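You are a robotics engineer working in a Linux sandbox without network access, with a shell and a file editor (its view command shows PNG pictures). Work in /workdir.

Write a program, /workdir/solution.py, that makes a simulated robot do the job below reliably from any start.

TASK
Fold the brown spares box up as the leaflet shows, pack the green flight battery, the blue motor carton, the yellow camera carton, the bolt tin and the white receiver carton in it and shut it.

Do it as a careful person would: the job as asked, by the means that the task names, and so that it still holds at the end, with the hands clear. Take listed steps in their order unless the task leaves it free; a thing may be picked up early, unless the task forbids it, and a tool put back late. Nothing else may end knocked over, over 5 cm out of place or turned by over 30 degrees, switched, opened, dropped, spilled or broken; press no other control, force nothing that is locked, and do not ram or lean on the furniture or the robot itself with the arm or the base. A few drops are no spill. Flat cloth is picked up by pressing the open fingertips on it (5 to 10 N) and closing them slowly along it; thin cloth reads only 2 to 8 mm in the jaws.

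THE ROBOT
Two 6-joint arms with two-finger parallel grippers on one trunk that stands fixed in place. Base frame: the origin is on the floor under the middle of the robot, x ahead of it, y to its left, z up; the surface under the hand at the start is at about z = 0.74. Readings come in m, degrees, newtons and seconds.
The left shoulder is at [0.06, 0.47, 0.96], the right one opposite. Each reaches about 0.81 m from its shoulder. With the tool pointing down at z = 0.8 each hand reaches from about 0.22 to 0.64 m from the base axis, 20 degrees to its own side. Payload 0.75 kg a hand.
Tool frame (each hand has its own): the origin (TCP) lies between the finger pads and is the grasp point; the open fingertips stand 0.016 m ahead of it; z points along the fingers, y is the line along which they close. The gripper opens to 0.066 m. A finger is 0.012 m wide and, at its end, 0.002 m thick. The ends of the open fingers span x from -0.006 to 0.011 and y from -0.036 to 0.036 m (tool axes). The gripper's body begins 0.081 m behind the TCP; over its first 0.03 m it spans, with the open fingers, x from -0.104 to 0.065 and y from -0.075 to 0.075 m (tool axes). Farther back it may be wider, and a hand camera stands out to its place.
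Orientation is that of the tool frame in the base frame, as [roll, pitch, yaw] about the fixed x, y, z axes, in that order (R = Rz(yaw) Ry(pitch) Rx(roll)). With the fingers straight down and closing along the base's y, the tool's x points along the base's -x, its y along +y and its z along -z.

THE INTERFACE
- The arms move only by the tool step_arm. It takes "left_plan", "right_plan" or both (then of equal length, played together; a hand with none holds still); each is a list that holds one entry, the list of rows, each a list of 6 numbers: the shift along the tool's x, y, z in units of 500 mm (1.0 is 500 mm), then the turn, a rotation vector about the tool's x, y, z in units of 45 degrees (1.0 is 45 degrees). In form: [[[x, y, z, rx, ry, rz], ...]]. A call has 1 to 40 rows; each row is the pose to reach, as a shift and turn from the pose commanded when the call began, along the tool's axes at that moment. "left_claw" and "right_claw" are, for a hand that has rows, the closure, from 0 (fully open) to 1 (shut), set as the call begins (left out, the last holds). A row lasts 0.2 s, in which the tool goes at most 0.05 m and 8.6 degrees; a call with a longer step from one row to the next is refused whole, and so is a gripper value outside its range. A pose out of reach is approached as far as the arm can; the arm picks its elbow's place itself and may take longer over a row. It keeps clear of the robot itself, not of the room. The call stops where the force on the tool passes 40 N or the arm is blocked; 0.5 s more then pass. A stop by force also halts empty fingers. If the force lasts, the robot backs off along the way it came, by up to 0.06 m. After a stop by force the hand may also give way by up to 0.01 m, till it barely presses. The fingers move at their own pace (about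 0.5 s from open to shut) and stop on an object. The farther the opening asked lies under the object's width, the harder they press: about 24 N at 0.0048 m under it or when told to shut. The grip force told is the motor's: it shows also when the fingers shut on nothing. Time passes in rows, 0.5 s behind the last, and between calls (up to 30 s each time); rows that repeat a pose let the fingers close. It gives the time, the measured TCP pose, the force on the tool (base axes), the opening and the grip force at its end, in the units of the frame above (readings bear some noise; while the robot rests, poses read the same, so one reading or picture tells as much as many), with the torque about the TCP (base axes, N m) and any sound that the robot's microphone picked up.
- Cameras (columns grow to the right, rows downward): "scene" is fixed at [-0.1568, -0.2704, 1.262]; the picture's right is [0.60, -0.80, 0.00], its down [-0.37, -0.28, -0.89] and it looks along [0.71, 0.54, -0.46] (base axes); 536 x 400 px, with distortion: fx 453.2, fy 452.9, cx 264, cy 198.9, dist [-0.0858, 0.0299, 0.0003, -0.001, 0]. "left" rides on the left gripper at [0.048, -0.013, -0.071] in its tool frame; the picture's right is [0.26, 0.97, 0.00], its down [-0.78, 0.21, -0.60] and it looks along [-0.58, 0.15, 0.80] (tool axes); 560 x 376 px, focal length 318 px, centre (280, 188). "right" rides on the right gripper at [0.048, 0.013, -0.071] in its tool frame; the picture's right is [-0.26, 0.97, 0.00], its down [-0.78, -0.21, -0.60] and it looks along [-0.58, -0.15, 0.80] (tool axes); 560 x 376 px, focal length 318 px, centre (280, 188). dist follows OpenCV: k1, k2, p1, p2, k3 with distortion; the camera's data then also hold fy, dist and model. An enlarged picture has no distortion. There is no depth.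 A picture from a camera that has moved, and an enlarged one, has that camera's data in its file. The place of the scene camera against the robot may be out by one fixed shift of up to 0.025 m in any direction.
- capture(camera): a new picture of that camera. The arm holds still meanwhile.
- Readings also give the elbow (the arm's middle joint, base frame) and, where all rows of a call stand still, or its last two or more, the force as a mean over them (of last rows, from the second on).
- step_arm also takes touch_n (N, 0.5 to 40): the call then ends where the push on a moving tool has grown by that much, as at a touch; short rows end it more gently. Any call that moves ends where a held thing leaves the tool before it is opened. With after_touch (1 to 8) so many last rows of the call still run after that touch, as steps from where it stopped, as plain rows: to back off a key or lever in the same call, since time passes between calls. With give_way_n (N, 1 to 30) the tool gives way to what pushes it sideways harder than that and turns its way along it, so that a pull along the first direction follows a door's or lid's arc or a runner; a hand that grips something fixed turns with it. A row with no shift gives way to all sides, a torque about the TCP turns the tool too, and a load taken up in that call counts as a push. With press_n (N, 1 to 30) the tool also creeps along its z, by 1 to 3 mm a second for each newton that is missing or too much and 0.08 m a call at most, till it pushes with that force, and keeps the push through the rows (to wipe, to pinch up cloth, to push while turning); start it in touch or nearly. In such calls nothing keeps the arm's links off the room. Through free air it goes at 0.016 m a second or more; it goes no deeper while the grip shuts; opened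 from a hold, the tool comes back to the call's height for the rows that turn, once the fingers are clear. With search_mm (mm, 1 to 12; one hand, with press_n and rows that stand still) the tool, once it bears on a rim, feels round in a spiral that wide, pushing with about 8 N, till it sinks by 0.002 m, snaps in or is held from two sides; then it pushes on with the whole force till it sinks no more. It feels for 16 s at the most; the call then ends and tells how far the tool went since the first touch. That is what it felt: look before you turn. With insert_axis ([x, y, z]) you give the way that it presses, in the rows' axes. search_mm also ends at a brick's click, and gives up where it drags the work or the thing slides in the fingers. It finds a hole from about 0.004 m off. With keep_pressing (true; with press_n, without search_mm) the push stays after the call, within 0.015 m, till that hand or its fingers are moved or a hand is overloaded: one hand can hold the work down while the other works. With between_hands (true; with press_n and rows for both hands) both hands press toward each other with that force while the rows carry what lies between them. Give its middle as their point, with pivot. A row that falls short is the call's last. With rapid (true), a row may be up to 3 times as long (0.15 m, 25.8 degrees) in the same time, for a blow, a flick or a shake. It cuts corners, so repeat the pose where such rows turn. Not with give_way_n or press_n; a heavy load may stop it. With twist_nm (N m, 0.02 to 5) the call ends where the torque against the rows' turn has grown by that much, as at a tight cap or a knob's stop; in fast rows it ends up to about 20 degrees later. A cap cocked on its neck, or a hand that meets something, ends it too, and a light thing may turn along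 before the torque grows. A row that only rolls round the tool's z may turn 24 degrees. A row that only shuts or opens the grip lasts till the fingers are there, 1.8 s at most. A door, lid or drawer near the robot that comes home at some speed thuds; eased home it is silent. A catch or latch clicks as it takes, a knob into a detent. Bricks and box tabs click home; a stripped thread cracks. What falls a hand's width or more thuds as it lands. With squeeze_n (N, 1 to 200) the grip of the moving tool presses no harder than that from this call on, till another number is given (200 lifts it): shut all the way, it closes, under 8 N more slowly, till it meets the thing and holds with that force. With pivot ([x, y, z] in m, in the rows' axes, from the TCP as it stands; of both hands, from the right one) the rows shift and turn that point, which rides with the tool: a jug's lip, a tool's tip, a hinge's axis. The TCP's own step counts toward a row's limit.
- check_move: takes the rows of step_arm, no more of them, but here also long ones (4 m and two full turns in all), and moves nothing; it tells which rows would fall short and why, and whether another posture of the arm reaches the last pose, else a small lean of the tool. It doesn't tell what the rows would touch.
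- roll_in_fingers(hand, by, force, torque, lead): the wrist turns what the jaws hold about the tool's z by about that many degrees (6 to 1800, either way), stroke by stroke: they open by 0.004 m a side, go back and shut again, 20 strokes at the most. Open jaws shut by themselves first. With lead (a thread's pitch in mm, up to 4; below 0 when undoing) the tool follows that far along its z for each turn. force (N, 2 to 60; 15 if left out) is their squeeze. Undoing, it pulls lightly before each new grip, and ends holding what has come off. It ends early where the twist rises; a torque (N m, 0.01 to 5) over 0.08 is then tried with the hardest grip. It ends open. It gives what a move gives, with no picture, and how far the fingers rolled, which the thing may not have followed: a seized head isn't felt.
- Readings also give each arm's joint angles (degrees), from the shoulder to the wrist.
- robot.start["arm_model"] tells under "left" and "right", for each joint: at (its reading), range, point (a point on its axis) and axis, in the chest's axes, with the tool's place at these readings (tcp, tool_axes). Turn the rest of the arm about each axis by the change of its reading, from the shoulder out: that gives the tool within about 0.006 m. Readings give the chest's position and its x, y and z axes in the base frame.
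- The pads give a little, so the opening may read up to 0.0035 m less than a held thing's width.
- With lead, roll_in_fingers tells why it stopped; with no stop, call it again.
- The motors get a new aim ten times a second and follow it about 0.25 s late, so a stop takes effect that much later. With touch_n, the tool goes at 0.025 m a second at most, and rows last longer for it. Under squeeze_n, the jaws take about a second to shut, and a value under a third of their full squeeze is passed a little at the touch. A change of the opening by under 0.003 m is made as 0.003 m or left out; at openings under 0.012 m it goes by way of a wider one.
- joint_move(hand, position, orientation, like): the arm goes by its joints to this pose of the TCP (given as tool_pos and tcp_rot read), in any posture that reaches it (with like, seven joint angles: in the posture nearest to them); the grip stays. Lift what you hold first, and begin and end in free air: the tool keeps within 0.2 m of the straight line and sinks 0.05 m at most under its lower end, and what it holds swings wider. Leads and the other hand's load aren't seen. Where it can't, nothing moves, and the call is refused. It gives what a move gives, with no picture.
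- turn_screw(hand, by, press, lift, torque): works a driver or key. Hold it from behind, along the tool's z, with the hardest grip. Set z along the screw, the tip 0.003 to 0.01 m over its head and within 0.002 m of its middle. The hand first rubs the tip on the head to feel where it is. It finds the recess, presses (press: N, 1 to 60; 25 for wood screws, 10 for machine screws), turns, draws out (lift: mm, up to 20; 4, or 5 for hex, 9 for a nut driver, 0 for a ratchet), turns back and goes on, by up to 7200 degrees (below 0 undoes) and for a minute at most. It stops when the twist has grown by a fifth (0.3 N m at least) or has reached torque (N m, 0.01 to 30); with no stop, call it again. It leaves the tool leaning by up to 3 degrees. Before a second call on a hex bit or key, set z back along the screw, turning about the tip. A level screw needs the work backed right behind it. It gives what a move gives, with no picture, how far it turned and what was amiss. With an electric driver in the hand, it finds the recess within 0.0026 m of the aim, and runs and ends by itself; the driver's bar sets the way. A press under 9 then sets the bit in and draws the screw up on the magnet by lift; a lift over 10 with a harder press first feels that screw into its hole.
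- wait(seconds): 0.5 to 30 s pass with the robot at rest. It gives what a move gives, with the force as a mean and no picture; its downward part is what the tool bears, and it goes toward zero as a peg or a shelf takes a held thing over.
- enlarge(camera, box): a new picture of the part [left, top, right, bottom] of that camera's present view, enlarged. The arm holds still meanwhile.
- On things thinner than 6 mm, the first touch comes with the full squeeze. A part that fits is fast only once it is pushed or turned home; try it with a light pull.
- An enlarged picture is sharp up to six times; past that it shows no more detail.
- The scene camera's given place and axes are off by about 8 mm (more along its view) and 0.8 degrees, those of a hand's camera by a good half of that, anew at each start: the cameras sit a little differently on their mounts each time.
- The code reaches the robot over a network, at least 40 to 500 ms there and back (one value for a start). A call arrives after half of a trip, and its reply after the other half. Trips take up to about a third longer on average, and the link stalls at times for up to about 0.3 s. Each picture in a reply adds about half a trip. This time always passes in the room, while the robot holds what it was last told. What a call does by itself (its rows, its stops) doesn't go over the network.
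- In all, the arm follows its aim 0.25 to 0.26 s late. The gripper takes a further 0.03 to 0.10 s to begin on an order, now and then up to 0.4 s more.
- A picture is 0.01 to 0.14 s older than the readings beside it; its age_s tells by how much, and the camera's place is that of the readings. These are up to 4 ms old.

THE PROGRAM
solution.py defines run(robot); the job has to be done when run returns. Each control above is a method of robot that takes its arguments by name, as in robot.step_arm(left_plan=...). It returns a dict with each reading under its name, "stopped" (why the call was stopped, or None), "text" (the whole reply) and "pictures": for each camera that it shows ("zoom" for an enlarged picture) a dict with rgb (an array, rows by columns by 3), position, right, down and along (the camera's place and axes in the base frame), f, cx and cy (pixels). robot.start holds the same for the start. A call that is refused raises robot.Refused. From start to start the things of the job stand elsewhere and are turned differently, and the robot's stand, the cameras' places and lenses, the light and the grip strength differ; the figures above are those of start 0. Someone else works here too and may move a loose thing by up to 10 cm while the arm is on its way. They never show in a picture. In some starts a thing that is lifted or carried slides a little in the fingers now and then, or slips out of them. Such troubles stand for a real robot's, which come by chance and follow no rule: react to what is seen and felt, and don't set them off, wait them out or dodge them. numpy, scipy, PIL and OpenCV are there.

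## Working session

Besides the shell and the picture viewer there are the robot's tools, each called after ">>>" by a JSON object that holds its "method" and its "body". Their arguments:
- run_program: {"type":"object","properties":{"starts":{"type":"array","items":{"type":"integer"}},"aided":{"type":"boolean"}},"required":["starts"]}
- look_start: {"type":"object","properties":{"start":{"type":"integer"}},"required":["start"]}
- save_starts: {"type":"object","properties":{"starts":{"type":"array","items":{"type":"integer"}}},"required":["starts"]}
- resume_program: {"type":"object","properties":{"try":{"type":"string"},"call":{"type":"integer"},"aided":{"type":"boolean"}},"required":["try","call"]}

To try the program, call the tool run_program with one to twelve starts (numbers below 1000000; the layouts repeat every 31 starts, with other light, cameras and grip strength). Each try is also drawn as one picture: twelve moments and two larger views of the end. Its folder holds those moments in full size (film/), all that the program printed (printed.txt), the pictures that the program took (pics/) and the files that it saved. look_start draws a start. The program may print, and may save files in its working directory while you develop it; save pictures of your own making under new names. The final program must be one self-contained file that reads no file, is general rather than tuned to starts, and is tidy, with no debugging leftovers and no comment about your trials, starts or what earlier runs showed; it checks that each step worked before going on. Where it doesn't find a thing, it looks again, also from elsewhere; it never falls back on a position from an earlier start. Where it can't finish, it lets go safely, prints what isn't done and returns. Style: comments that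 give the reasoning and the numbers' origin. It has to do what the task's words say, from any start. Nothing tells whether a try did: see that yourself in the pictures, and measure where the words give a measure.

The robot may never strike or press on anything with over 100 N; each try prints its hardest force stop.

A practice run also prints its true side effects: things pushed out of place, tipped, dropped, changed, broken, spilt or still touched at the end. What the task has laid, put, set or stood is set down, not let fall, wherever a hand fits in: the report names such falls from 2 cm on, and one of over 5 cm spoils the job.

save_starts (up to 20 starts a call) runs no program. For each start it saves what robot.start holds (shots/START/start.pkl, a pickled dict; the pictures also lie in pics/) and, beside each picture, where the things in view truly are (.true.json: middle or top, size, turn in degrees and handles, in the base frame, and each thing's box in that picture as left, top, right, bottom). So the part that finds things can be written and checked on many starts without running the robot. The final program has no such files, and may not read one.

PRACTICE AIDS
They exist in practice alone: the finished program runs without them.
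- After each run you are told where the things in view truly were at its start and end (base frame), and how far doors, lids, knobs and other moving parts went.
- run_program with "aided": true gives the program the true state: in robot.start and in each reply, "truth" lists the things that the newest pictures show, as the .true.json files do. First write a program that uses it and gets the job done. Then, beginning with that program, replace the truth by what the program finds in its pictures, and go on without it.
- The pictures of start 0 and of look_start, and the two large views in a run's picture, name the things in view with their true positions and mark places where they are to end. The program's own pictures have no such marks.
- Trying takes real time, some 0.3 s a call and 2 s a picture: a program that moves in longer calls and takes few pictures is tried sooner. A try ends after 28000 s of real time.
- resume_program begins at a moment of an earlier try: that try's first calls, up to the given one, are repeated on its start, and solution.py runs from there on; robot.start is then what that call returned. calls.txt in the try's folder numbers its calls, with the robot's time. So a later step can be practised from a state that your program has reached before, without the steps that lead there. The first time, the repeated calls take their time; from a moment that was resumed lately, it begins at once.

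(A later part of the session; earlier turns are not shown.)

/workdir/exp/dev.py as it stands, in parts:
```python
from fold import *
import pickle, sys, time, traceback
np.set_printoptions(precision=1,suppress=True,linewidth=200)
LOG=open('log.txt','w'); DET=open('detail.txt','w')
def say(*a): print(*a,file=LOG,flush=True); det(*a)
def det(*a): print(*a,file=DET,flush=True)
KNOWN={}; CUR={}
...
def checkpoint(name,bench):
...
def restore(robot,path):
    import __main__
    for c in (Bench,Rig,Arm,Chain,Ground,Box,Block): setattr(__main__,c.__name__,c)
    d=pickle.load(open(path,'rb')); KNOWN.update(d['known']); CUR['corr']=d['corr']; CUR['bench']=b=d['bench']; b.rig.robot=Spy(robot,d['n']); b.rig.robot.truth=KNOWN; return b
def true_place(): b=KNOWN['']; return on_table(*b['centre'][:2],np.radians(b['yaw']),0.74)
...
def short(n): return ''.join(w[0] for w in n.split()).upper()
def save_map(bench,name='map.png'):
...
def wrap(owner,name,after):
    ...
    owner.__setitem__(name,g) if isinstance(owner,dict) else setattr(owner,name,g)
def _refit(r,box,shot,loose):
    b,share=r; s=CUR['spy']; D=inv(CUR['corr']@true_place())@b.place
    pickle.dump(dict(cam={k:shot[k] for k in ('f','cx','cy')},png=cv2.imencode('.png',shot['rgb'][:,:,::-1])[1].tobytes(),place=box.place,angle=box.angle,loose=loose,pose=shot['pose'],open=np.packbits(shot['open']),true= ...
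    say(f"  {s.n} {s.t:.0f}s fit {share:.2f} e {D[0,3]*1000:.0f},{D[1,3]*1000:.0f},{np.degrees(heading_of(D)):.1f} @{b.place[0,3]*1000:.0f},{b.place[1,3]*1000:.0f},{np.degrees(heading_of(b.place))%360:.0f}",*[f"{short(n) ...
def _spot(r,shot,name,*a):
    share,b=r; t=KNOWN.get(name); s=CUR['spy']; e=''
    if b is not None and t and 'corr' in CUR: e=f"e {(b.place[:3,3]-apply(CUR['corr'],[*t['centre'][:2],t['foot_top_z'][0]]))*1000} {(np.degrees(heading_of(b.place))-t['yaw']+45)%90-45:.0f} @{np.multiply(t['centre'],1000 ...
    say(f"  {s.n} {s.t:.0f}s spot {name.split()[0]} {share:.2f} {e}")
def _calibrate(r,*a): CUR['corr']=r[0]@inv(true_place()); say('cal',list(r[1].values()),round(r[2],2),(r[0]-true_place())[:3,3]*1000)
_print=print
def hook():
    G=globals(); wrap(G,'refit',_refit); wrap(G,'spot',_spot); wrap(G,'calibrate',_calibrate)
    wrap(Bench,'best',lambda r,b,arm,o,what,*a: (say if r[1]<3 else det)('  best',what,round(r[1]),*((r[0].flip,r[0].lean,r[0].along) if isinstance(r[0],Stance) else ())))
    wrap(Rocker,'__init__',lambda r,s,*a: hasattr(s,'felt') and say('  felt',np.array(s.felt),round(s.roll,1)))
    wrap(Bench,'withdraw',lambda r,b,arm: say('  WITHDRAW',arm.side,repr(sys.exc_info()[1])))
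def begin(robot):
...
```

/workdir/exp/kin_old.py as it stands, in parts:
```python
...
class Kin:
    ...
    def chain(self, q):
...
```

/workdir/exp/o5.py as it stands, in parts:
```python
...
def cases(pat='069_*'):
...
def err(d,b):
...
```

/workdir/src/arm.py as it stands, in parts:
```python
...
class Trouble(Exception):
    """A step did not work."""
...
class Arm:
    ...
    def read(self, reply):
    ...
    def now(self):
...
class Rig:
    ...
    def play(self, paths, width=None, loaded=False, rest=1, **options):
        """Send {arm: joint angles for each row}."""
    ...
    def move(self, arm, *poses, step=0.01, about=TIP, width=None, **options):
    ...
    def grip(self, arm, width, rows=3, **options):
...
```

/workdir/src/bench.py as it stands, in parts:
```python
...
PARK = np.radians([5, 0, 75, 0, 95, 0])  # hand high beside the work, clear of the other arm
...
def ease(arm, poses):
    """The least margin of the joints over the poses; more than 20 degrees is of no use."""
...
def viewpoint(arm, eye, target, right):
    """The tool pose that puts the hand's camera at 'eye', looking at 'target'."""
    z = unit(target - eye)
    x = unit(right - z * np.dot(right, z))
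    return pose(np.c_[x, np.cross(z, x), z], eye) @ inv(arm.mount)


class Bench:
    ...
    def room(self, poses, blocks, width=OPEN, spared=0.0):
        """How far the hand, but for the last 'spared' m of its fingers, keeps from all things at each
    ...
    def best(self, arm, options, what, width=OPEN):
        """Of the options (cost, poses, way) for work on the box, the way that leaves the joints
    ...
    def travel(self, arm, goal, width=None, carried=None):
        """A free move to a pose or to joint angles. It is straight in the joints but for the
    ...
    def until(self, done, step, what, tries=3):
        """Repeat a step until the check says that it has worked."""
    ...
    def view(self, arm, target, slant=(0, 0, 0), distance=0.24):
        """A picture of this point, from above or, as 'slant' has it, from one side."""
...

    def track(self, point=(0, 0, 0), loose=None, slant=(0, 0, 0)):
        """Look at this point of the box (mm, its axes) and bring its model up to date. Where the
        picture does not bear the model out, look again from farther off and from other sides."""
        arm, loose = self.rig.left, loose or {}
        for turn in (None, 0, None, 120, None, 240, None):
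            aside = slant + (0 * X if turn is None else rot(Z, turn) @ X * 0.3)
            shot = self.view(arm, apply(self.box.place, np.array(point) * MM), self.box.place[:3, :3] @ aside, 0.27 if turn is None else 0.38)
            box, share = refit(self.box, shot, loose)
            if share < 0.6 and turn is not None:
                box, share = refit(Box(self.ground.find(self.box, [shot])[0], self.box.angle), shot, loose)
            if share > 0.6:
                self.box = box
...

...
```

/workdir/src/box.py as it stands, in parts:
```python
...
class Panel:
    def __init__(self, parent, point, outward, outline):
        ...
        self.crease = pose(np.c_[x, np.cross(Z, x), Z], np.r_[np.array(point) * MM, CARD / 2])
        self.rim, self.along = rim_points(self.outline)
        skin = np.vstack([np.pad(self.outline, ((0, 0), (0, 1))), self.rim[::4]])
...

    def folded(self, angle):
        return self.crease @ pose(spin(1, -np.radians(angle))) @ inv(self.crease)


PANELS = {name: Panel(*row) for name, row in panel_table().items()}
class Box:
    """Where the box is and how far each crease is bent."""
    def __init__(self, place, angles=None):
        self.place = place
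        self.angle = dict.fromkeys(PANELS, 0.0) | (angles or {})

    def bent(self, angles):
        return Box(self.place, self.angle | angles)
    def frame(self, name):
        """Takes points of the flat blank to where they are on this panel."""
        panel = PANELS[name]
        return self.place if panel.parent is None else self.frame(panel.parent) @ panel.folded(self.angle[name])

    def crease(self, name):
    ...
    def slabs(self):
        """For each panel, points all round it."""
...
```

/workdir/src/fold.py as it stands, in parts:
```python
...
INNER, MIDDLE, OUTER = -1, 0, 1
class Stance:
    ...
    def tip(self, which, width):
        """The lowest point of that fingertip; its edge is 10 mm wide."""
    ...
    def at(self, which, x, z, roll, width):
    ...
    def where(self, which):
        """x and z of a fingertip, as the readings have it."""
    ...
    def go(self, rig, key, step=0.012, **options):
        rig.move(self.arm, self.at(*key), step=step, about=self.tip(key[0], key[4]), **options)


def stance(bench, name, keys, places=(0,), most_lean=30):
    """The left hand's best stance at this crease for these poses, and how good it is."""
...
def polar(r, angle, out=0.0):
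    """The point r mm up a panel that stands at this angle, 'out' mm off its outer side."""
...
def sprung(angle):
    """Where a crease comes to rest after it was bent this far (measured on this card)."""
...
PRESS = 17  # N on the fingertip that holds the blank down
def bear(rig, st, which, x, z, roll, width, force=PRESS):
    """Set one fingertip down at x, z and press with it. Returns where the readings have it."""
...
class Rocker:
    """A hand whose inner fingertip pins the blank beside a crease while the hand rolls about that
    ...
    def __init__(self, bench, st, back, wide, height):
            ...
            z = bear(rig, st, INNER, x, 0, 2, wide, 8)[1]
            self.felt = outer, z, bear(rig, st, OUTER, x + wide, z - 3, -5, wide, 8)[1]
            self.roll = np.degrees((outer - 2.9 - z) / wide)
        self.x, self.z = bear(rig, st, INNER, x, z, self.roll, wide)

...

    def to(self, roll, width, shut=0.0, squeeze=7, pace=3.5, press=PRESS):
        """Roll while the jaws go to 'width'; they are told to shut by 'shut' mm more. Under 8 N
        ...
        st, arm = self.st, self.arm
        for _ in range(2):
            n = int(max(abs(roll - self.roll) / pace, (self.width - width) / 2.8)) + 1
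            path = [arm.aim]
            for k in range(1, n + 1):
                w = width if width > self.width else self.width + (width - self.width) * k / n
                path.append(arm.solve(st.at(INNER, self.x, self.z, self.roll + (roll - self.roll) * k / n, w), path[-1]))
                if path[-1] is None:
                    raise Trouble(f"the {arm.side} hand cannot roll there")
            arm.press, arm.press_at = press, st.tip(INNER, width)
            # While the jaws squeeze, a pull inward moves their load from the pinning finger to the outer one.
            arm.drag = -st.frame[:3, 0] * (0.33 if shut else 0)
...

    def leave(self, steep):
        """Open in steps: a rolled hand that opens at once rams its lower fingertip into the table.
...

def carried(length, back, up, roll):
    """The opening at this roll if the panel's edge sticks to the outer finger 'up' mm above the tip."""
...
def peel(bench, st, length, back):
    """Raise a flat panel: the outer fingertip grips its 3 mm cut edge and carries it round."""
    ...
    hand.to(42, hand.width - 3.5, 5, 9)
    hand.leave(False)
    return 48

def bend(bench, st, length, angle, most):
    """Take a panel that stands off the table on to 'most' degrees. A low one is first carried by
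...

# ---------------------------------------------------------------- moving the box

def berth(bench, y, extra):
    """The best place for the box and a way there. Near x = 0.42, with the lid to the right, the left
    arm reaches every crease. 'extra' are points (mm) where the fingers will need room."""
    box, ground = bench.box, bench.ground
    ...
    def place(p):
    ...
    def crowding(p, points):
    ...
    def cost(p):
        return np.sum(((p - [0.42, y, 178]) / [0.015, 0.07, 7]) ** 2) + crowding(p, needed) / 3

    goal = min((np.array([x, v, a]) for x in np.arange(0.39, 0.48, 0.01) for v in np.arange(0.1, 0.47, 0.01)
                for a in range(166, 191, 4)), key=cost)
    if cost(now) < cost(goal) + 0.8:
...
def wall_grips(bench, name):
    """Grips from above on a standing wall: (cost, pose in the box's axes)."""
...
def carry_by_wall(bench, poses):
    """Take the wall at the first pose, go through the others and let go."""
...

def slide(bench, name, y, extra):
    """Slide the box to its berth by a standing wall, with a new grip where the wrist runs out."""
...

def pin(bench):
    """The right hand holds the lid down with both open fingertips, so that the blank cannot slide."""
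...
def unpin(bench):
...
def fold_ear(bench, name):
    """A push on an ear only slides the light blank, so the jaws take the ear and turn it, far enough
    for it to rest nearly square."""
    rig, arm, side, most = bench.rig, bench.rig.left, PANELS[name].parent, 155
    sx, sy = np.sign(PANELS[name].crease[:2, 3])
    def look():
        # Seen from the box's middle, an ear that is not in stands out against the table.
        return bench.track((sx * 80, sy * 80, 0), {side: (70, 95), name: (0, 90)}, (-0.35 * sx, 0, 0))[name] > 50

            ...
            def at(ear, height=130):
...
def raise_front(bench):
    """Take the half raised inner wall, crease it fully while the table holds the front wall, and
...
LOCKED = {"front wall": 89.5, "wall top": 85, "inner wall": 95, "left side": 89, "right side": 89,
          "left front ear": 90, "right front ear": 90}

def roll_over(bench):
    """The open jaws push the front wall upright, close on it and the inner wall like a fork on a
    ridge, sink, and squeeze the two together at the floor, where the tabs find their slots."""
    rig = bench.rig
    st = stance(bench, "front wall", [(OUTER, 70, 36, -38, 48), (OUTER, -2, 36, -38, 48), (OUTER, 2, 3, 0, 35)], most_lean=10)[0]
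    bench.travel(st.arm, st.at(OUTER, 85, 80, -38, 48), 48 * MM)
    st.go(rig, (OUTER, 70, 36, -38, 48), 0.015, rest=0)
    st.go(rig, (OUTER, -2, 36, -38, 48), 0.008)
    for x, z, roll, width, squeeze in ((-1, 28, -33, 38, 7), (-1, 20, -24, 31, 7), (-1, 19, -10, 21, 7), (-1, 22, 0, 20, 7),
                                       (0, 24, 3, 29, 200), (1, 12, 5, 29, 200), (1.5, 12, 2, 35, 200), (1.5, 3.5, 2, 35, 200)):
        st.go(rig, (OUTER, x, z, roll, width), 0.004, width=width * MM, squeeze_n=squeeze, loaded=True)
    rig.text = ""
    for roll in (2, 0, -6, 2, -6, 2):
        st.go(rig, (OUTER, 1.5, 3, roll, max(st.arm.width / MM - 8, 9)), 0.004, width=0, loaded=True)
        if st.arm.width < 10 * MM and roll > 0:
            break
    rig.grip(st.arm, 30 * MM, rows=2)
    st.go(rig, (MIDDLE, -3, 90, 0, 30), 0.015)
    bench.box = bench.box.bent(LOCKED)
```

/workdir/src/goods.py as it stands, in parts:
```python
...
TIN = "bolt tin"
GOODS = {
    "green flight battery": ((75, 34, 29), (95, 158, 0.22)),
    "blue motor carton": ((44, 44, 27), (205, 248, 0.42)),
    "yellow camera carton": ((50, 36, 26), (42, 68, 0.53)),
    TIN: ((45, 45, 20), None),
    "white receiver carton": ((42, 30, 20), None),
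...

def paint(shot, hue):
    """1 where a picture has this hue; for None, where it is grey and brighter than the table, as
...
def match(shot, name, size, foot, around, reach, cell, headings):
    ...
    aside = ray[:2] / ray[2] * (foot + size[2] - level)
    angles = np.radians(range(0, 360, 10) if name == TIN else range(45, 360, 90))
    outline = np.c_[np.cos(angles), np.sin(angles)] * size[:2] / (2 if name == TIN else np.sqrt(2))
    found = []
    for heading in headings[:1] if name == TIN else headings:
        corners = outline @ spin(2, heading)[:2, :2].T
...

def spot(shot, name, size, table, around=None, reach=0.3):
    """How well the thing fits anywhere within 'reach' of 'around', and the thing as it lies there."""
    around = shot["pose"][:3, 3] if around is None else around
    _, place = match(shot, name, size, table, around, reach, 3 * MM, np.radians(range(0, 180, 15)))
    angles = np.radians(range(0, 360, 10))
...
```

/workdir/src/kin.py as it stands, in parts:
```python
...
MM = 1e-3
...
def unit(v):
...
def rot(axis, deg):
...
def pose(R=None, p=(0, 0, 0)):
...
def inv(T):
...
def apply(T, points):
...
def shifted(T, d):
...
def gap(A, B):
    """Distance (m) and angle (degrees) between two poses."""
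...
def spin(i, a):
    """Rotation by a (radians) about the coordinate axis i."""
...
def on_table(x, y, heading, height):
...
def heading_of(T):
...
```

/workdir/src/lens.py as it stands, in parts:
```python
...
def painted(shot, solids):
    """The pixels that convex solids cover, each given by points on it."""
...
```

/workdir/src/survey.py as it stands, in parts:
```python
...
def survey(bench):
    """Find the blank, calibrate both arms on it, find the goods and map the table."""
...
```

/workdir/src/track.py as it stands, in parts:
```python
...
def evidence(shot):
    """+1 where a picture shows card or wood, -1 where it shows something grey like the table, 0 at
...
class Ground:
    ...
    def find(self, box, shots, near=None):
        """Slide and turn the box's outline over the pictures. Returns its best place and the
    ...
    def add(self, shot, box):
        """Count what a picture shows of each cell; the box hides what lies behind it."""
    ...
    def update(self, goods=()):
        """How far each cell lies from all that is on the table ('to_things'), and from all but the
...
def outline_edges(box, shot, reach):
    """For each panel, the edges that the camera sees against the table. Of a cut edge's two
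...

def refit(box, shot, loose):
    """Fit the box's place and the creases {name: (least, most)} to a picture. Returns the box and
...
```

```bash
cd /workdir && cp -r src src_old2 && python3 - <<'EOF'
import re
def sub(path, old, new, count=1):
    s=open(path).read(); assert old in s, (path, old[:60]); open(path,'w').write(s.replace(old,new,count))
def cut(path, start, end, new):
    s=open(path).read(); i=s.index(start); j=len(s) if end is None else s.index(end,i); open(path,'w').write(s[:i]+new+s[j:])

# ---- box: cache the frames
sub('src/box.py','''        self.angle = dict.fromkeys(PANELS, 0.0) | (angles or {})
''','''        self.angle = dict.fromkeys(PANELS, 0.0) | (angles or {})
        self.frames = {"floor": place}
''')
sub('src/box.py','''        panel = PANELS[name]
        return self.place if panel.parent is None else self.frame(panel.parent) @ panel.folded(self.angle[name])
''','''        if name not in self.frames:
            self.frames[name] = self.frame(PANELS[name].parent) @ PANELS[name].folded(self.angle[name])
        return self.frames[name]
''')
sub('src/box.py','''        self.rim, self.along = rim''','''        self.uncrease = inv(self.crease)
        self.rim, self.along = rim''')
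sub('src/box.py','@ inv(self.crease)\n','@ self.uncrease\n')

# ---- track: joint fit
cut('src/track.py','def refit(',None,'''def refit(box, shots, loose):
    """Fit the box's place and the creases {name: (least, most)} to pictures; all other bent creases
    may give a little. Returns the share of its outline that the pictures bear out, and the box."""
    names, known = [name for name in PANELS if name in loose or box.angle[name]], box.angle
    views = [inv(shot["pose"]) for shot in shots]
    for reach in (26, 13, 6, 3):
        if reach in (26, 6):
            for name, (least, most) in loose.items():
                trials = [box.bent({name: a}) for a in np.arange(least, most + 1, 3.0)]
                box = max(trials, key=lambda b: sum(np.vdot(np.float32(painted(s, b.slabs())), evidence(s)) for s in shots)
                          - 3 * abs(b.angle[name] - box.angle[name]))
        found = [outline_edges(box, shot, reach) for shot in shots]
        prior = np.array([(box if name in loose else Box(box.place, known)).angle[name] for name in names])
        doubt = np.array([8 if name in loose else 1 for name in names])  # degrees, for the cost of a pixel

        def moved(x):
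            return Box(box.place @ on_table(x[0] * 0.01, x[1] * 0.01, x[2] * 0.07, 0), known | dict(zip(names, prior + doubt * x[3:])))

        def offsets(b):
            return np.concatenate([[]] + [e.misfit(view @ b.frame(name)) for view, (edges, _) in zip(views, found)
                                          for name, e in edges.items()])

        def misfit(x):
            scale = max(0.7, reach / 6)
            off = offsets(moved(x)) / scale
            return np.r_[x, scale * np.sign(off) * np.sqrt(np.log1p(off ** 2))]

        box = moved(least_squares(misfit, np.zeros(3 + len(names)), max_nfev=8, ftol=1e-3).x)
    return (np.abs(offsets(box)) < 1.6).sum() / max(sum(expected for _, expected in found), 60), box
''')

# ---- bench
sub('src/bench.py','''    """The tool pose that puts the hand's camera at 'eye', looking at 'target'."""
    z = unit(target - eye)
    x = unit(right - z * np.dot(right, z))
    return pose(np.c_[x, np.cross(z, x), z], eye) @ inv(arm.mount)''','''    """The tool pose that puts the hand's camera at 'eye', with 'target' a little above the middle
    of its picture, where the fingers hide the least."""
    z = unit(target - eye)
    x = unit(right - z * np.dot(right, z))
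    return pose(np.c_[x, np.cross(z, x), z] @ spin(0, np.radians(-8)), eye) @ inv(arm.mount)''')
cut('src/bench.py','    def track(self',None,'''    def track(self, point=(0, 0, 0), loose=None, slant=(0, 0, 0), spread=(0.22, 0.22, 0)):
        """Look at this point of the box (mm, its axes) from two sides and bring its model up to date.
        Where the pictures do not bear the model out, look again from farther off and other sides."""
        arm, loose = self.rig.left, loose or {}
        for turn, distance in ((0, 0.32), (90, 0.4), (0, 0.32), (45, 0.4), (90, 0.32), (135, 0.4), (45, 0.32)):
            target = apply(self.box.place, np.array(point) * MM)
            slants = [self.box.place[:3, :3] @ (slant + k * rot(Z, turn) @ spread) for k in (-1, 1)]
            slants.sort(key=lambda s: -np.dot(s, arm.now[:3, 3] - target))
            shots = [self.view(arm, target, s, distance) for s in slants]
            share, box = refit(self.box, shots, loose)
            if share < 0.85:  # it may have been pushed or moved
                places = [shifted(self.box.place, rot(Z, a) @ X * 0.02) for a in range(0, 360, 90)] + [self.ground.find(self.box, shots)[0]]
                fits = [refit(Box(place, self.box.angle), shots, loose) for place in places]
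                share, box = max([(share + 0.03, box)] + fits, key=lambda fit: fit[0])
            if share > 0.65:
                jump, self.box = gap(box.place, self.box.place)[0], box
                if distance < 0.35 and jump < 0.05:
                    return self.box.angle
        raise Trouble("the box is not to be seen as expected")

    def nearer(self, point):
        """The arm that looks after this part of the table; the other one makes room."""
        arm = self.rig.right if point[1] < 0.03 else self.rig.left
        self.make_room(arm, point)
        return arm

    def make_room(self, arm, point):
        other = self.rig.other(arm)
        if abs(other.now[1, 3] - point[1]) < 0.3:
            self.travel(other, PARK)

    def sight(self, arm, name, point):
        """Look straight down at this point. If the thing lies there, on any of its faces, note how."""
        shot = self.view(arm, np.r_[point[:2], self.ground.height + 0.025], distance=0.2)
        size = np.array(GOODS[name][0]) * MM
        fits = [spot(shot, name, size, self.ground.height, point, 0.05)]
        if fits[0][0] < 0.88:
            for order in ([0, 2, 1], [1, 2, 0]):
                share, thing = spot(shot, name, size[order], self.ground.height, point, 0.05)
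                fits.append((share - 0.05, thing))
        share, thing = max(fits, key=lambda fit: fit[0])
        if share > 0.72:
            self.goods[name] = thing
        return share > 0.72

    def seek(self, names):
        """Look for these goods: where they were last seen, then all over the table, from the right on.
        What looks like one of them from afar gets a close look."""
        missing = list(names)
        stations = [self.goods[name].place[:2, 3] for name in names if name in self.goods]
        stations += [(x, y) for y in (-0.18, -0.33, 0.0, 0.18, 0.36, 0.54) for x in (0.37, 0.53)]
        for station in stations:
            arm = self.nearer(station)
            shot = self.view(arm, np.r_[station, self.ground.height], distance=0.3)
            self.ground.add(shot, self.box)
            for name in list(missing):
                share, thing = spot(shot, name, np.array(GOODS[name][0]) * MM, self.ground.height, station, 0.16)
                if share > 0.35 and thing.place[0, 3] < 0.67 and self.sight(arm, name, thing.place[:3, 3]):
                    missing.remove(name)
            if not missing:
                return
        raise Trouble(f"the {' and the '.join(missing)} could not be found")
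''')
sub('src/goods.py','''    angles = np.radians(range(0, 360, 10) if name == TIN else range(45, 360, 90))
    outline = np.c_[np.cos(angles), np.sin(angles)] * size[:2] / (2 if name == TIN else np.sqrt(2))
    found = []
    for heading in headings[:1] if name == TIN else headings:''','''    circle = is_round(name, size)
    angles = np.radians(range(0, 360, 10) if circle else range(45, 360, 90))
    outline = np.c_[np.cos(angles), np.sin(angles)] * size[:2] / (2 if circle else np.sqrt(2))
    found = []
    for heading in headings[:1] if circle else headings:''')
sub('src/goods.py','''def paint(shot''','''def is_round(name, size):
    return name == TIN and size[0] == size[1]


def paint(shot''')
sub('src/goods.py','''def spot(shot, name, size, table, around=None, reach=0.3):
    """How well the thing fits anywhere within 'reach' of 'around', and the thing as it lies there."""
    around = shot["pose"][:3, 3] if around is None else around
''','''def spot(shot, name, size, table, around, reach):
    """How well the thing fits anywhere within 'reach' of 'around', and the thing as it lies there."""
''')

# ---- fold
sub('src/fold.py','''        rig.move(self.arm, self.at(*key), step=step, about=self.tip(key[0], key[4]), **options)
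''','''        for _ in range(2):
            try:
                return rig.move(self.arm, self.at(*key), step=step, about=self.tip(key[0], key[4]), **options)
            except Slipped:  # card that slides on a finger ends the call early
                continue

    def lag(self, key):
        """How far (mm) the fingertip has stayed above its aim."""
        return self.where(key[0])[1] - key[2]
''')
sub('src/fold.py','''            self.felt = outer, z, bear(rig, st, OUTER, x + wide, z - 3, -5, wide, 8)[1]
''','')
cut('src/fold.py','    def leave(self','def carried(','''    def leave(self):
        """Ease off and open in steps: a rolled hand that opens at once rams its lower fingertip into
        the table. The blank stays pinned until the panel has sprung back."""
        self.arm.press, self.arm.drag = 7, np.zeros(3)
        self.rig.play({self.arm: [self.arm.aim]}, loaded=True, rest=0)
        for _ in range(6):
            width = min(self.width + 8 / np.sin(np.radians(max(self.roll, 20))), 66)
            self.to(self.roll, width, squeeze=200, press=7)
            if width > 58:
                break
        self.arm.press = 0
        back = self.arm.goal @ pose(p=-Z * 0.025)
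        self.rig.move(self.arm, back, shifted(back, Z * 0.04), step=0.015, rest=0)


''')
sub('src/fold.py','squeeze=7, pace=3.5, press=PRESS','squeeze=7, pace=3.5, press=PRESS')
sub('src/fold.py','hand.leave(False)','hand.leave()')
cut('src/fold.py','def bend(','# ---------------------------------------------------------------- moving the box','''def bend(bench, st, length, angle):
    """Take a low panel on: it is carried by its edge, since that slides on the finger only when
    50 degrees steeper than the hand's roll. If it gets steep enough so, the closing jaws push it
    round the crease. Returns the angle that it aimed at."""
    edge, height = polar(length, angle, 1.5)
    back = 61.5 - edge
    hand = Rocker(bench, st, back, 66, height)
    hand.to(0, back + edge, 5)
    for roll in (22, 44):
        hand.to(roll, max(carried(length, back, height - 3, roll), hand.width - 10), 3)
    most = 44 + np.degrees(np.arcsin(min((0.7 * back + height - 3) / length, 1)))
    if most > 86:
        most = 128
        width = back * np.sin(np.radians(most - 5)) / np.sin(np.radians(most - 49))
        while hand.width > width + 2:
            before, step = hand.width, min(12, hand.width - width)
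            hand.to(44, before - step)
            if hand.width > before - 0.4 * step:
                break
    hand.leave()
    return most


def fold_over(bench, name, length, most):
    """Take a standing panel by its faces and turn it about its crease. The hand can follow it to
    135 degrees; from there the upper fingertip presses it on."""
    rig, arm, angle = bench.rig, bench.rig.left, bench.box.angle[name]
    start, rest = max(angle, 78), sprung(most) + 3
    askew = np.radians(start - angle)

    def held(a, r=length - 11):
        return MIDDLE, *polar(r, a), a - 90, 3

    def pushed(a):
        return OUTER, *polar(length - 11, a, 1.5), 45, 12

    st = stance(bench, name, [held(start, length + 35), held(start), held(110), held(135)], (0, 25, -25))[0]
    bench.travel(arm, st.at(*held(start, length + 35)), (24 + 2 * length * np.sin(askew)) * MM)
    st.go(rig, held(start, length * np.cos(askew) - 11), 0.015)
    rig.grip(arm, 0, rows=4, squeeze_n=200)
    if arm.width < 1 * MM:
        raise Trouble("it is not between the jaws")
    rig.move(arm, *[st.at(*held(a)) for a in np.linspace(start, min(most, 135), 7)], step=0.014)
    if most > 137:
        # At 137 degrees the roots of a side's ears meet the floor; each degree more takes 2 N.
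        for a, force in ((137, 2), (146, 14), (most + 5, 24)):
            arm.press, arm.press_at, arm.drag = force, st.tip(OUTER, 12), -st.frame[:3, 0] * 0.3
            st.go(rig, pushed(a), 0.005, width=12 * MM, loaded=True)
        arm.press = 0
        st.go(rig, pushed(135), 0.005, loaded=True, rest=0)
        st.go(rig, held(135), 0.005, width=0, loaded=True)
    rig.move(arm, *[st.at(*held(a)) for a in np.linspace(min(most, 135), rest, 5)], step=0.014)
    rig.grip(arm, 24 * MM, rows=1)
    st.go(rig, held(rest, length + 35), 0.02, rest=0)
    return most


# For each kind of panel: its length and the pin's place behind the crease for the first lift (mm), the
# angle at which it has to rest at the least, and how far it is bent for that. The sides must stand
# upright, or their ears prop the inner wall. Wings and flap are left short: their spring holds the lid.
CREASING = {"side": (51.5, 8, 77, 150), "wing": (43, 8, 58, 125), "flap": (44, 8, 68, 132), "wall": (51, 3.5, 42, 128)}
ROCKING = [(INNER, -10, 0, 0, 66), (INNER, -10, 0, 44, 50), (INNER, -30, 0, 0, 66), (INNER, -30, 0, 44, 25), (INNER, -20, 80, 0, 66)]


def crease(bench, name):
    """Card springs back by almost half, and the jaws span little more than a panel, so the panel
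    is taken up in three or four goes, with a look after each."""
    length, back, least, most = CREASING[name.split()[-1]]
    point = apply(PANELS[name].crease, -X * 0.03) / MM

    def stands():
        return bench.track(point, {name: (0, 93)})[name] >= least

    def go():
        angle = bench.box.angle[name]
        if angle > 52:
            reached = fold_over(bench, name, length, most)
        else:
            st = stance(bench, name, ROCKING, (0, 25, -25))[0]
            reached = peel(bench, st, length, back) if angle < 8 else bend(bench, st, length, angle)
        bench.box = bench.box.bent({name: sprung(reached)})

    bench.track(point)
    bench.until(stands, go, f"fold the {name} up", 10)


''')
sub('src/fold.py','''def berth(bench, y, extra):
    """The best place for the box and a way there. Near x = 0.42, with the lid to the right, the left
    arm reaches every crease. 'extra' are points (mm) where the fingers will need room."""''','''def berth(bench, y, extra, name):
    """A way to the best place for the box; none if it is well where it is. Near x = 0.42, with the
    lid to the right, the left arm reaches every crease. 'extra' are points (mm) where the fingers will
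    need room. Where the table is crowded, the crease that comes next, 'name', goes first: the hand
    has to pin it on the table and within 0.52 m of the shoulder, also when rolled inward."""''')
sub('src/fold.py','''        return np.sum(((p - [0.42, y, 178]) / [0.015, 0.07, 7]) ** 2) + crowding(p, needed) / 3
''','''        work = apply(place(p) @ PANELS[name].crease, np.outer([-0.008, -0.12], X))[:, :2]
        far = np.linalg.norm(work - bench.rig.left.chain.shoulder[:2], axis=1).max() - 0.52
        misses = np.r_[(p - [0.42, y, 178]) / [0.015, 0.07, 7], max(far, 0) / 0.02, max(ground.EDGE + 0.005 - work[0, 0], 0) / 0.005]
        return np.sum(misses ** 2) + crowding(p, needed) / 3
''')
sub('src/fold.py','for a in range(166, 191, 4))','for a in range(158, 191, 4))')
cut('src/fold.py','def slide(','def pin(','''def slide(bench, wall, *needs):
    """Slide the box to its berth by a standing wall, with a new grip where the wrist runs out."""
    def go():
        way = berth(bench, *needs)
        for end in (17, 12, 8, 4):
            options = [(cost, [shifted(way[0] @ G, Z * 0.06)] + [B @ G for B in way[:end]], G) for cost, G in wall_grips(bench, wall)]
            if max(ease(bench.rig.left, poses) for _, poses, _ in options) > 0:
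                break
        G = bench.best(bench.rig.left, options, f"take the {wall}", 30 * MM)[0]
        carry_by_wall(bench, [B @ G for B in way[:end]])
        bench.box = Box(way[end - 1], bench.box.angle)

    def there():
        bench.track((0, 30, 0), {wall: (60, 93)} if "side" in wall else None)
        return not berth(bench, *needs)

    if berth(bench, *needs):
        bench.until(there, go, "slide the box within reach", 5)


''')
sub('src/fold.py','PANELS[name].parent, 155','PANELS[name].parent, 160')
sub('src/fold.py','{side: (70, 95), name: (0, 90)}','{side: (70, 93), name: (-18, 90)}')
cut('src/fold.py','def roll_over(',None,'''def roll_over(bench):
    """One fingertip pushes the inner wall along its arc, which brings the front wall upright. Then the
    jaws sink over the two like a fork, and squeeze them together at the floor, where the tabs find
    their slots. True if they were heard to click."""
    rig, angle = bench.rig, bench.box.angle

    def pushing(front, off=0):
        top = front + angle["wall top"]
        return INNER, *np.sum([polar(51, front), polar(6.3, top), polar(27, top + angle["inner wall"] + 4, 1.5 + off)], 0), -38, 42

    arc = [pushing(a) for a in np.linspace(angle["front wall"], 90, 6)]
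    fork = [(OUTER, 2, z, roll, width) for z, roll, width in
            ((38, -35, 39), (35, -31, 39), (33, -25, 36), (30, -18, 36), (24, -8, 36), (14, 0, 36), (3.5, 2, 36))]
    start = pushing(angle["front wall"], 22)
    st = stance(bench, "front wall", arc[::5] + fork[::3], most_lean=10)[0]
    bench.travel(st.arm, shifted(st.at(*start), Z * 0.04), 42 * MM)
    rig.move(st.arm, st.at(*start), *[st.at(*key) for key in arc], squeeze_n=200)
    for key in fork:
        st.go(rig, key, 0.004, width=key[4] * MM, loaded=True)
        for roll in (-4, 0) * 4:  # rocking helps the ears' corners to slide down under the wall
            if st.lag(key) < 4:
                break
            st.go(rig, (*key[:3], key[3] + roll, key[4]), 0.004, loaded=True)
    rig.text = ""
    for roll in (2, 0, -6, 2, -6, 2):
        st.go(rig, (OUTER, 1.5, 3, roll, max(st.arm.width / MM - 8, 9)), 0.004, width=0, loaded=True)
        if st.arm.width < 10 * MM and roll > 0:
            break
    rig.grip(st.arm, 30 * MM, rows=2)
    st.go(rig, (MIDDLE, -3, 90, 0, 30), 0.015)
    bench.box = bench.box.bent(LOCKED)
    return "click" in rig.text
''')
# ---- dev
sub('exp/dev.py','''def _refit(r,box,shot,loose):
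    b,share=r;''','''def _refit(r,box,shots,loose):
    share,b=r;''')
s=open('exp/dev.py').read()
i=s.index("    pickle.dump(dict(cam="); j=s.index("\n",i)
s=s[:i]+"""    f=f'rf_{s.n:04d}.pkl'
    if not os.path.exists(f): pickle.dump(dict(shots=[dict(cam={k:shot[k] for k in ('f','cx','cy')},png=cv2.imencode('.png',shot['rgb'][:,:,::-1])[1].tobytes(),pose=shot['pose'],open=np.packbits(shot['open'])) for shot in shots],place=box.place,angle=box.angle,loose=loose,true=CUR['corr']@true_place(),ang={n:t['now'] for n,t in KNOWN.items() if 'now' in t}),open(f,'wb'))
    CUR.setdefault('shares',[]).append(share)
def _track(r,bench,point=None,loose=None,*a,**k):
    b=bench.box; s=CUR['spy']; D=inv(CUR['corr']@true_place())@b.place; share=CUR.pop('shares'); loose=loose or {}
    say(f"  {s.n} {s.t:.0f}s fit {max(share[-6:]):.2f}{'*%d'%len(share) if len(share)>1 else ''} e {D[0,3]*1000:.0f},{D[1,3]*1000:.0f},{np.degrees(heading_of(D)):.1f} @{b.place[0,3]*1000:.0f},{b.place[1,3]*1000:.0f},{np.degrees(heading_of(b.place))%360:.0f}",*[f"{short(n)} {b.angle[n]:.0f}/{KNOWN.get(n,{}).get('now',-99):.0f}"+('' if n in s.truth else '?') for n in loose])"""+s[s.index("\ndef _spot"):]
s=s.replace("import pickle, sys,","import os, pickle, sys,").replace("wrap(G,'spot',_spot);","wrap(G,'spot',_spot); wrap(Bench,'track',_track);")
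s=s.replace("""    wrap(Rocker,'__init__',lambda r,s,*a: hasattr(s,'felt') and say('  felt',np.array(s.felt),round(s.roll,1)))\n""","""    G['print']=lambda *a,**k: _print(*a,**k) if k else say('  PRINT',*[str(x)[:110] for x in a])\n""")
s=s.replace("""    say(f"  {s.n} {s.t:.0f}s spot""","""    (say if sys._getframe(2).f_code.co_name!='seek' else det)(f"  {s.n} {s.t:.0f}s spot""").replace(""" @{np.multiply(t['centre'],1000)} t{t.get('tilt')}\"""",""" @{np.multiply(t['centre'],1000).round()}\"""")
s=s.replace("""def _print""","""def _print""")
s=s.replace("def say(*a): print(*a,file=LOG,flush=True); det(*a)\ndef det(*a): print(*a,file=DET,flush=True)","_print=print\ndef say(*a): _print(*a,file=LOG,flush=True); det(*a)\ndef det(*a): _print(*a,file=DET,flush=True)").replace("_print=print\ndef hook","def hook")
s=s.replace("KNOWN.update(d['known']); CUR['corr']=d['corr']; CUR['bench']=b=d['bench'];","KNOWN.update(d['known']); CUR['corr']=d['corr']; CUR['bench']=b=d['bench']; b.box=Box(b.box.place,b.box.angle);")
open('exp/dev.py','w').write(s)
EOF
cat > exp/e44.py <<'EOF'
from dev import *
@guarded
def run(robot):
    bench=begin(robot); survey(bench); save_map(bench); checkpoint('cal',bench)
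    def rating(name):
        try: return stance(bench,name,ROCKING,(0,25,-25))[1]
        except Trouble: return -99
    first,second=sorted(('left side','right side'),key=lambda n:-rating(n))
    crease(bench,first); checkpoint('s1',bench)
    slide(bench,first,.33,[(x,-235) for x in (-70,0,70)]+[(-165,0),(165,0)],second)
    crease(bench,second); checkpoint('s2',bench)
    for n in ('left front ear','right front ear'): fold_ear(bench,n)
    crease(bench,'inner wall'); checkpoint('i',bench)
    pin(bench); raise_front(bench); bench.track((0,-70,0),{'front wall':(0,100),'inner wall':(30,110)}); checkpoint('u',bench)
    say(roll_over(bench)); bench.track((0,-70,0),{'front wall':(30,100)}); say(angles()); checkpoint('f',bench)
    for n in ('left back ear','right back ear'): fold_ear(bench,n)
    unpin(bench); checkpoint('b',bench)
    for n in ('right lid wing','left lid wing','lid flap'):
        slide(bench,'front wall',.42,[(-60,-140),(60,-140),(-155,245),(155,245),(0,385)],n); crease(bench,n)
    checkpoint('w',bench)
EOF
./b exp/e44.py; cd exp; cat > o7.py <<'EOF'
from o5 import *
n=0
for d in cases():
    t=time.time(); sh,b=refit(Box(d['place'],d['angle']),[d['shot']],d['loose']); e=err(d,b); n+=1
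    if e[0]>3.5 or e[1]>5 or sh<.8: print(d['id'],f'{sh:.2f} {e[0]:.0f}mm {e[1]:.0f}deg {time.time()-t:.1f}s',[short(n) for n in d['loose']])
print(n)
EOF
python3 o7.py
```

```text
20:122 0.70 1mm 0deg 0.2s ['RS']
20:124 0.65 1mm 0deg 0.2s ['LS']
20:171 0.80 25mm 34deg 0.2s ['LS']
20:187 0.67 1mm 1deg 0.3s ['LS', 'LFE']
20:189 0.52 0mm 0deg 0.2s ['RS', 'RFE']
20:198 0.77 1mm 1deg 0.2s ['RS', 'RFE']
20:200 0.77 1mm 2deg 0.3s ['IW']
20:220 0.53 1mm 3deg 0.2s ['IW']
20:231 0.55 1mm 3deg 0.2s ['IW']
20:243 0.53 1mm 2deg 0.2s ['IW']
24:55 0.48 2mm 3deg 0.2s ['RS']
24:75 0.53 4mm 11deg 0.2s ['RS']
24:120 0.81 24mm 36deg 0.2s ['RS']
24:128 0.77 2mm 2deg 0.1s ['RS']
24:159 0.75 1mm 0deg 0.2s ['LS']
24:187 0.62 1mm 0deg 0.2s ['LS']
24:201 0.67 2mm 1deg 0.2s ['LS']
24:217 0.65 1mm 4deg 0.2s ['LS', 'LFE']
24:219 0.62 7mm 2deg 0.2s ['RS', 'RFE']
24:272 0.78 1mm 6deg 0.2s ['IW']
24:284 0.83 1mm 6deg 0.2s ['IW']
24:310 0.83 6mm 10deg 0.3s ['FW', 'IW']
26:44 0.47 2mm 34deg 0.2s ['RS']
26:92 0.78 1mm 1deg 0.2s ['RS']
26:125 0.50 2mm 1deg 0.1s ['RS']
26:139 0.52 12mm 1deg 0.1s ['RS']
26:147 0.68 1mm 1deg 0.1s ['RS']
26:155 0.63 1mm 1deg 0.1s ['RS']
26:204 0.70 1mm 0deg 0.2s ['LS']
26:219 0.65 16mm 21deg 0.2s ['LS']
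26:226 0.70 0mm 0deg 0.2s ['LS', 'LFE']
26:235 0.67 2mm 1deg 0.2s ['LS', 'LFE']
26:237 0.75 1mm 0deg 0.2s ['RS', 'RFE']
26:282 0.77 2mm 2deg 0.2s ['IW']
26:293 0.77 2mm 2deg 0.2s ['IW']
68
```

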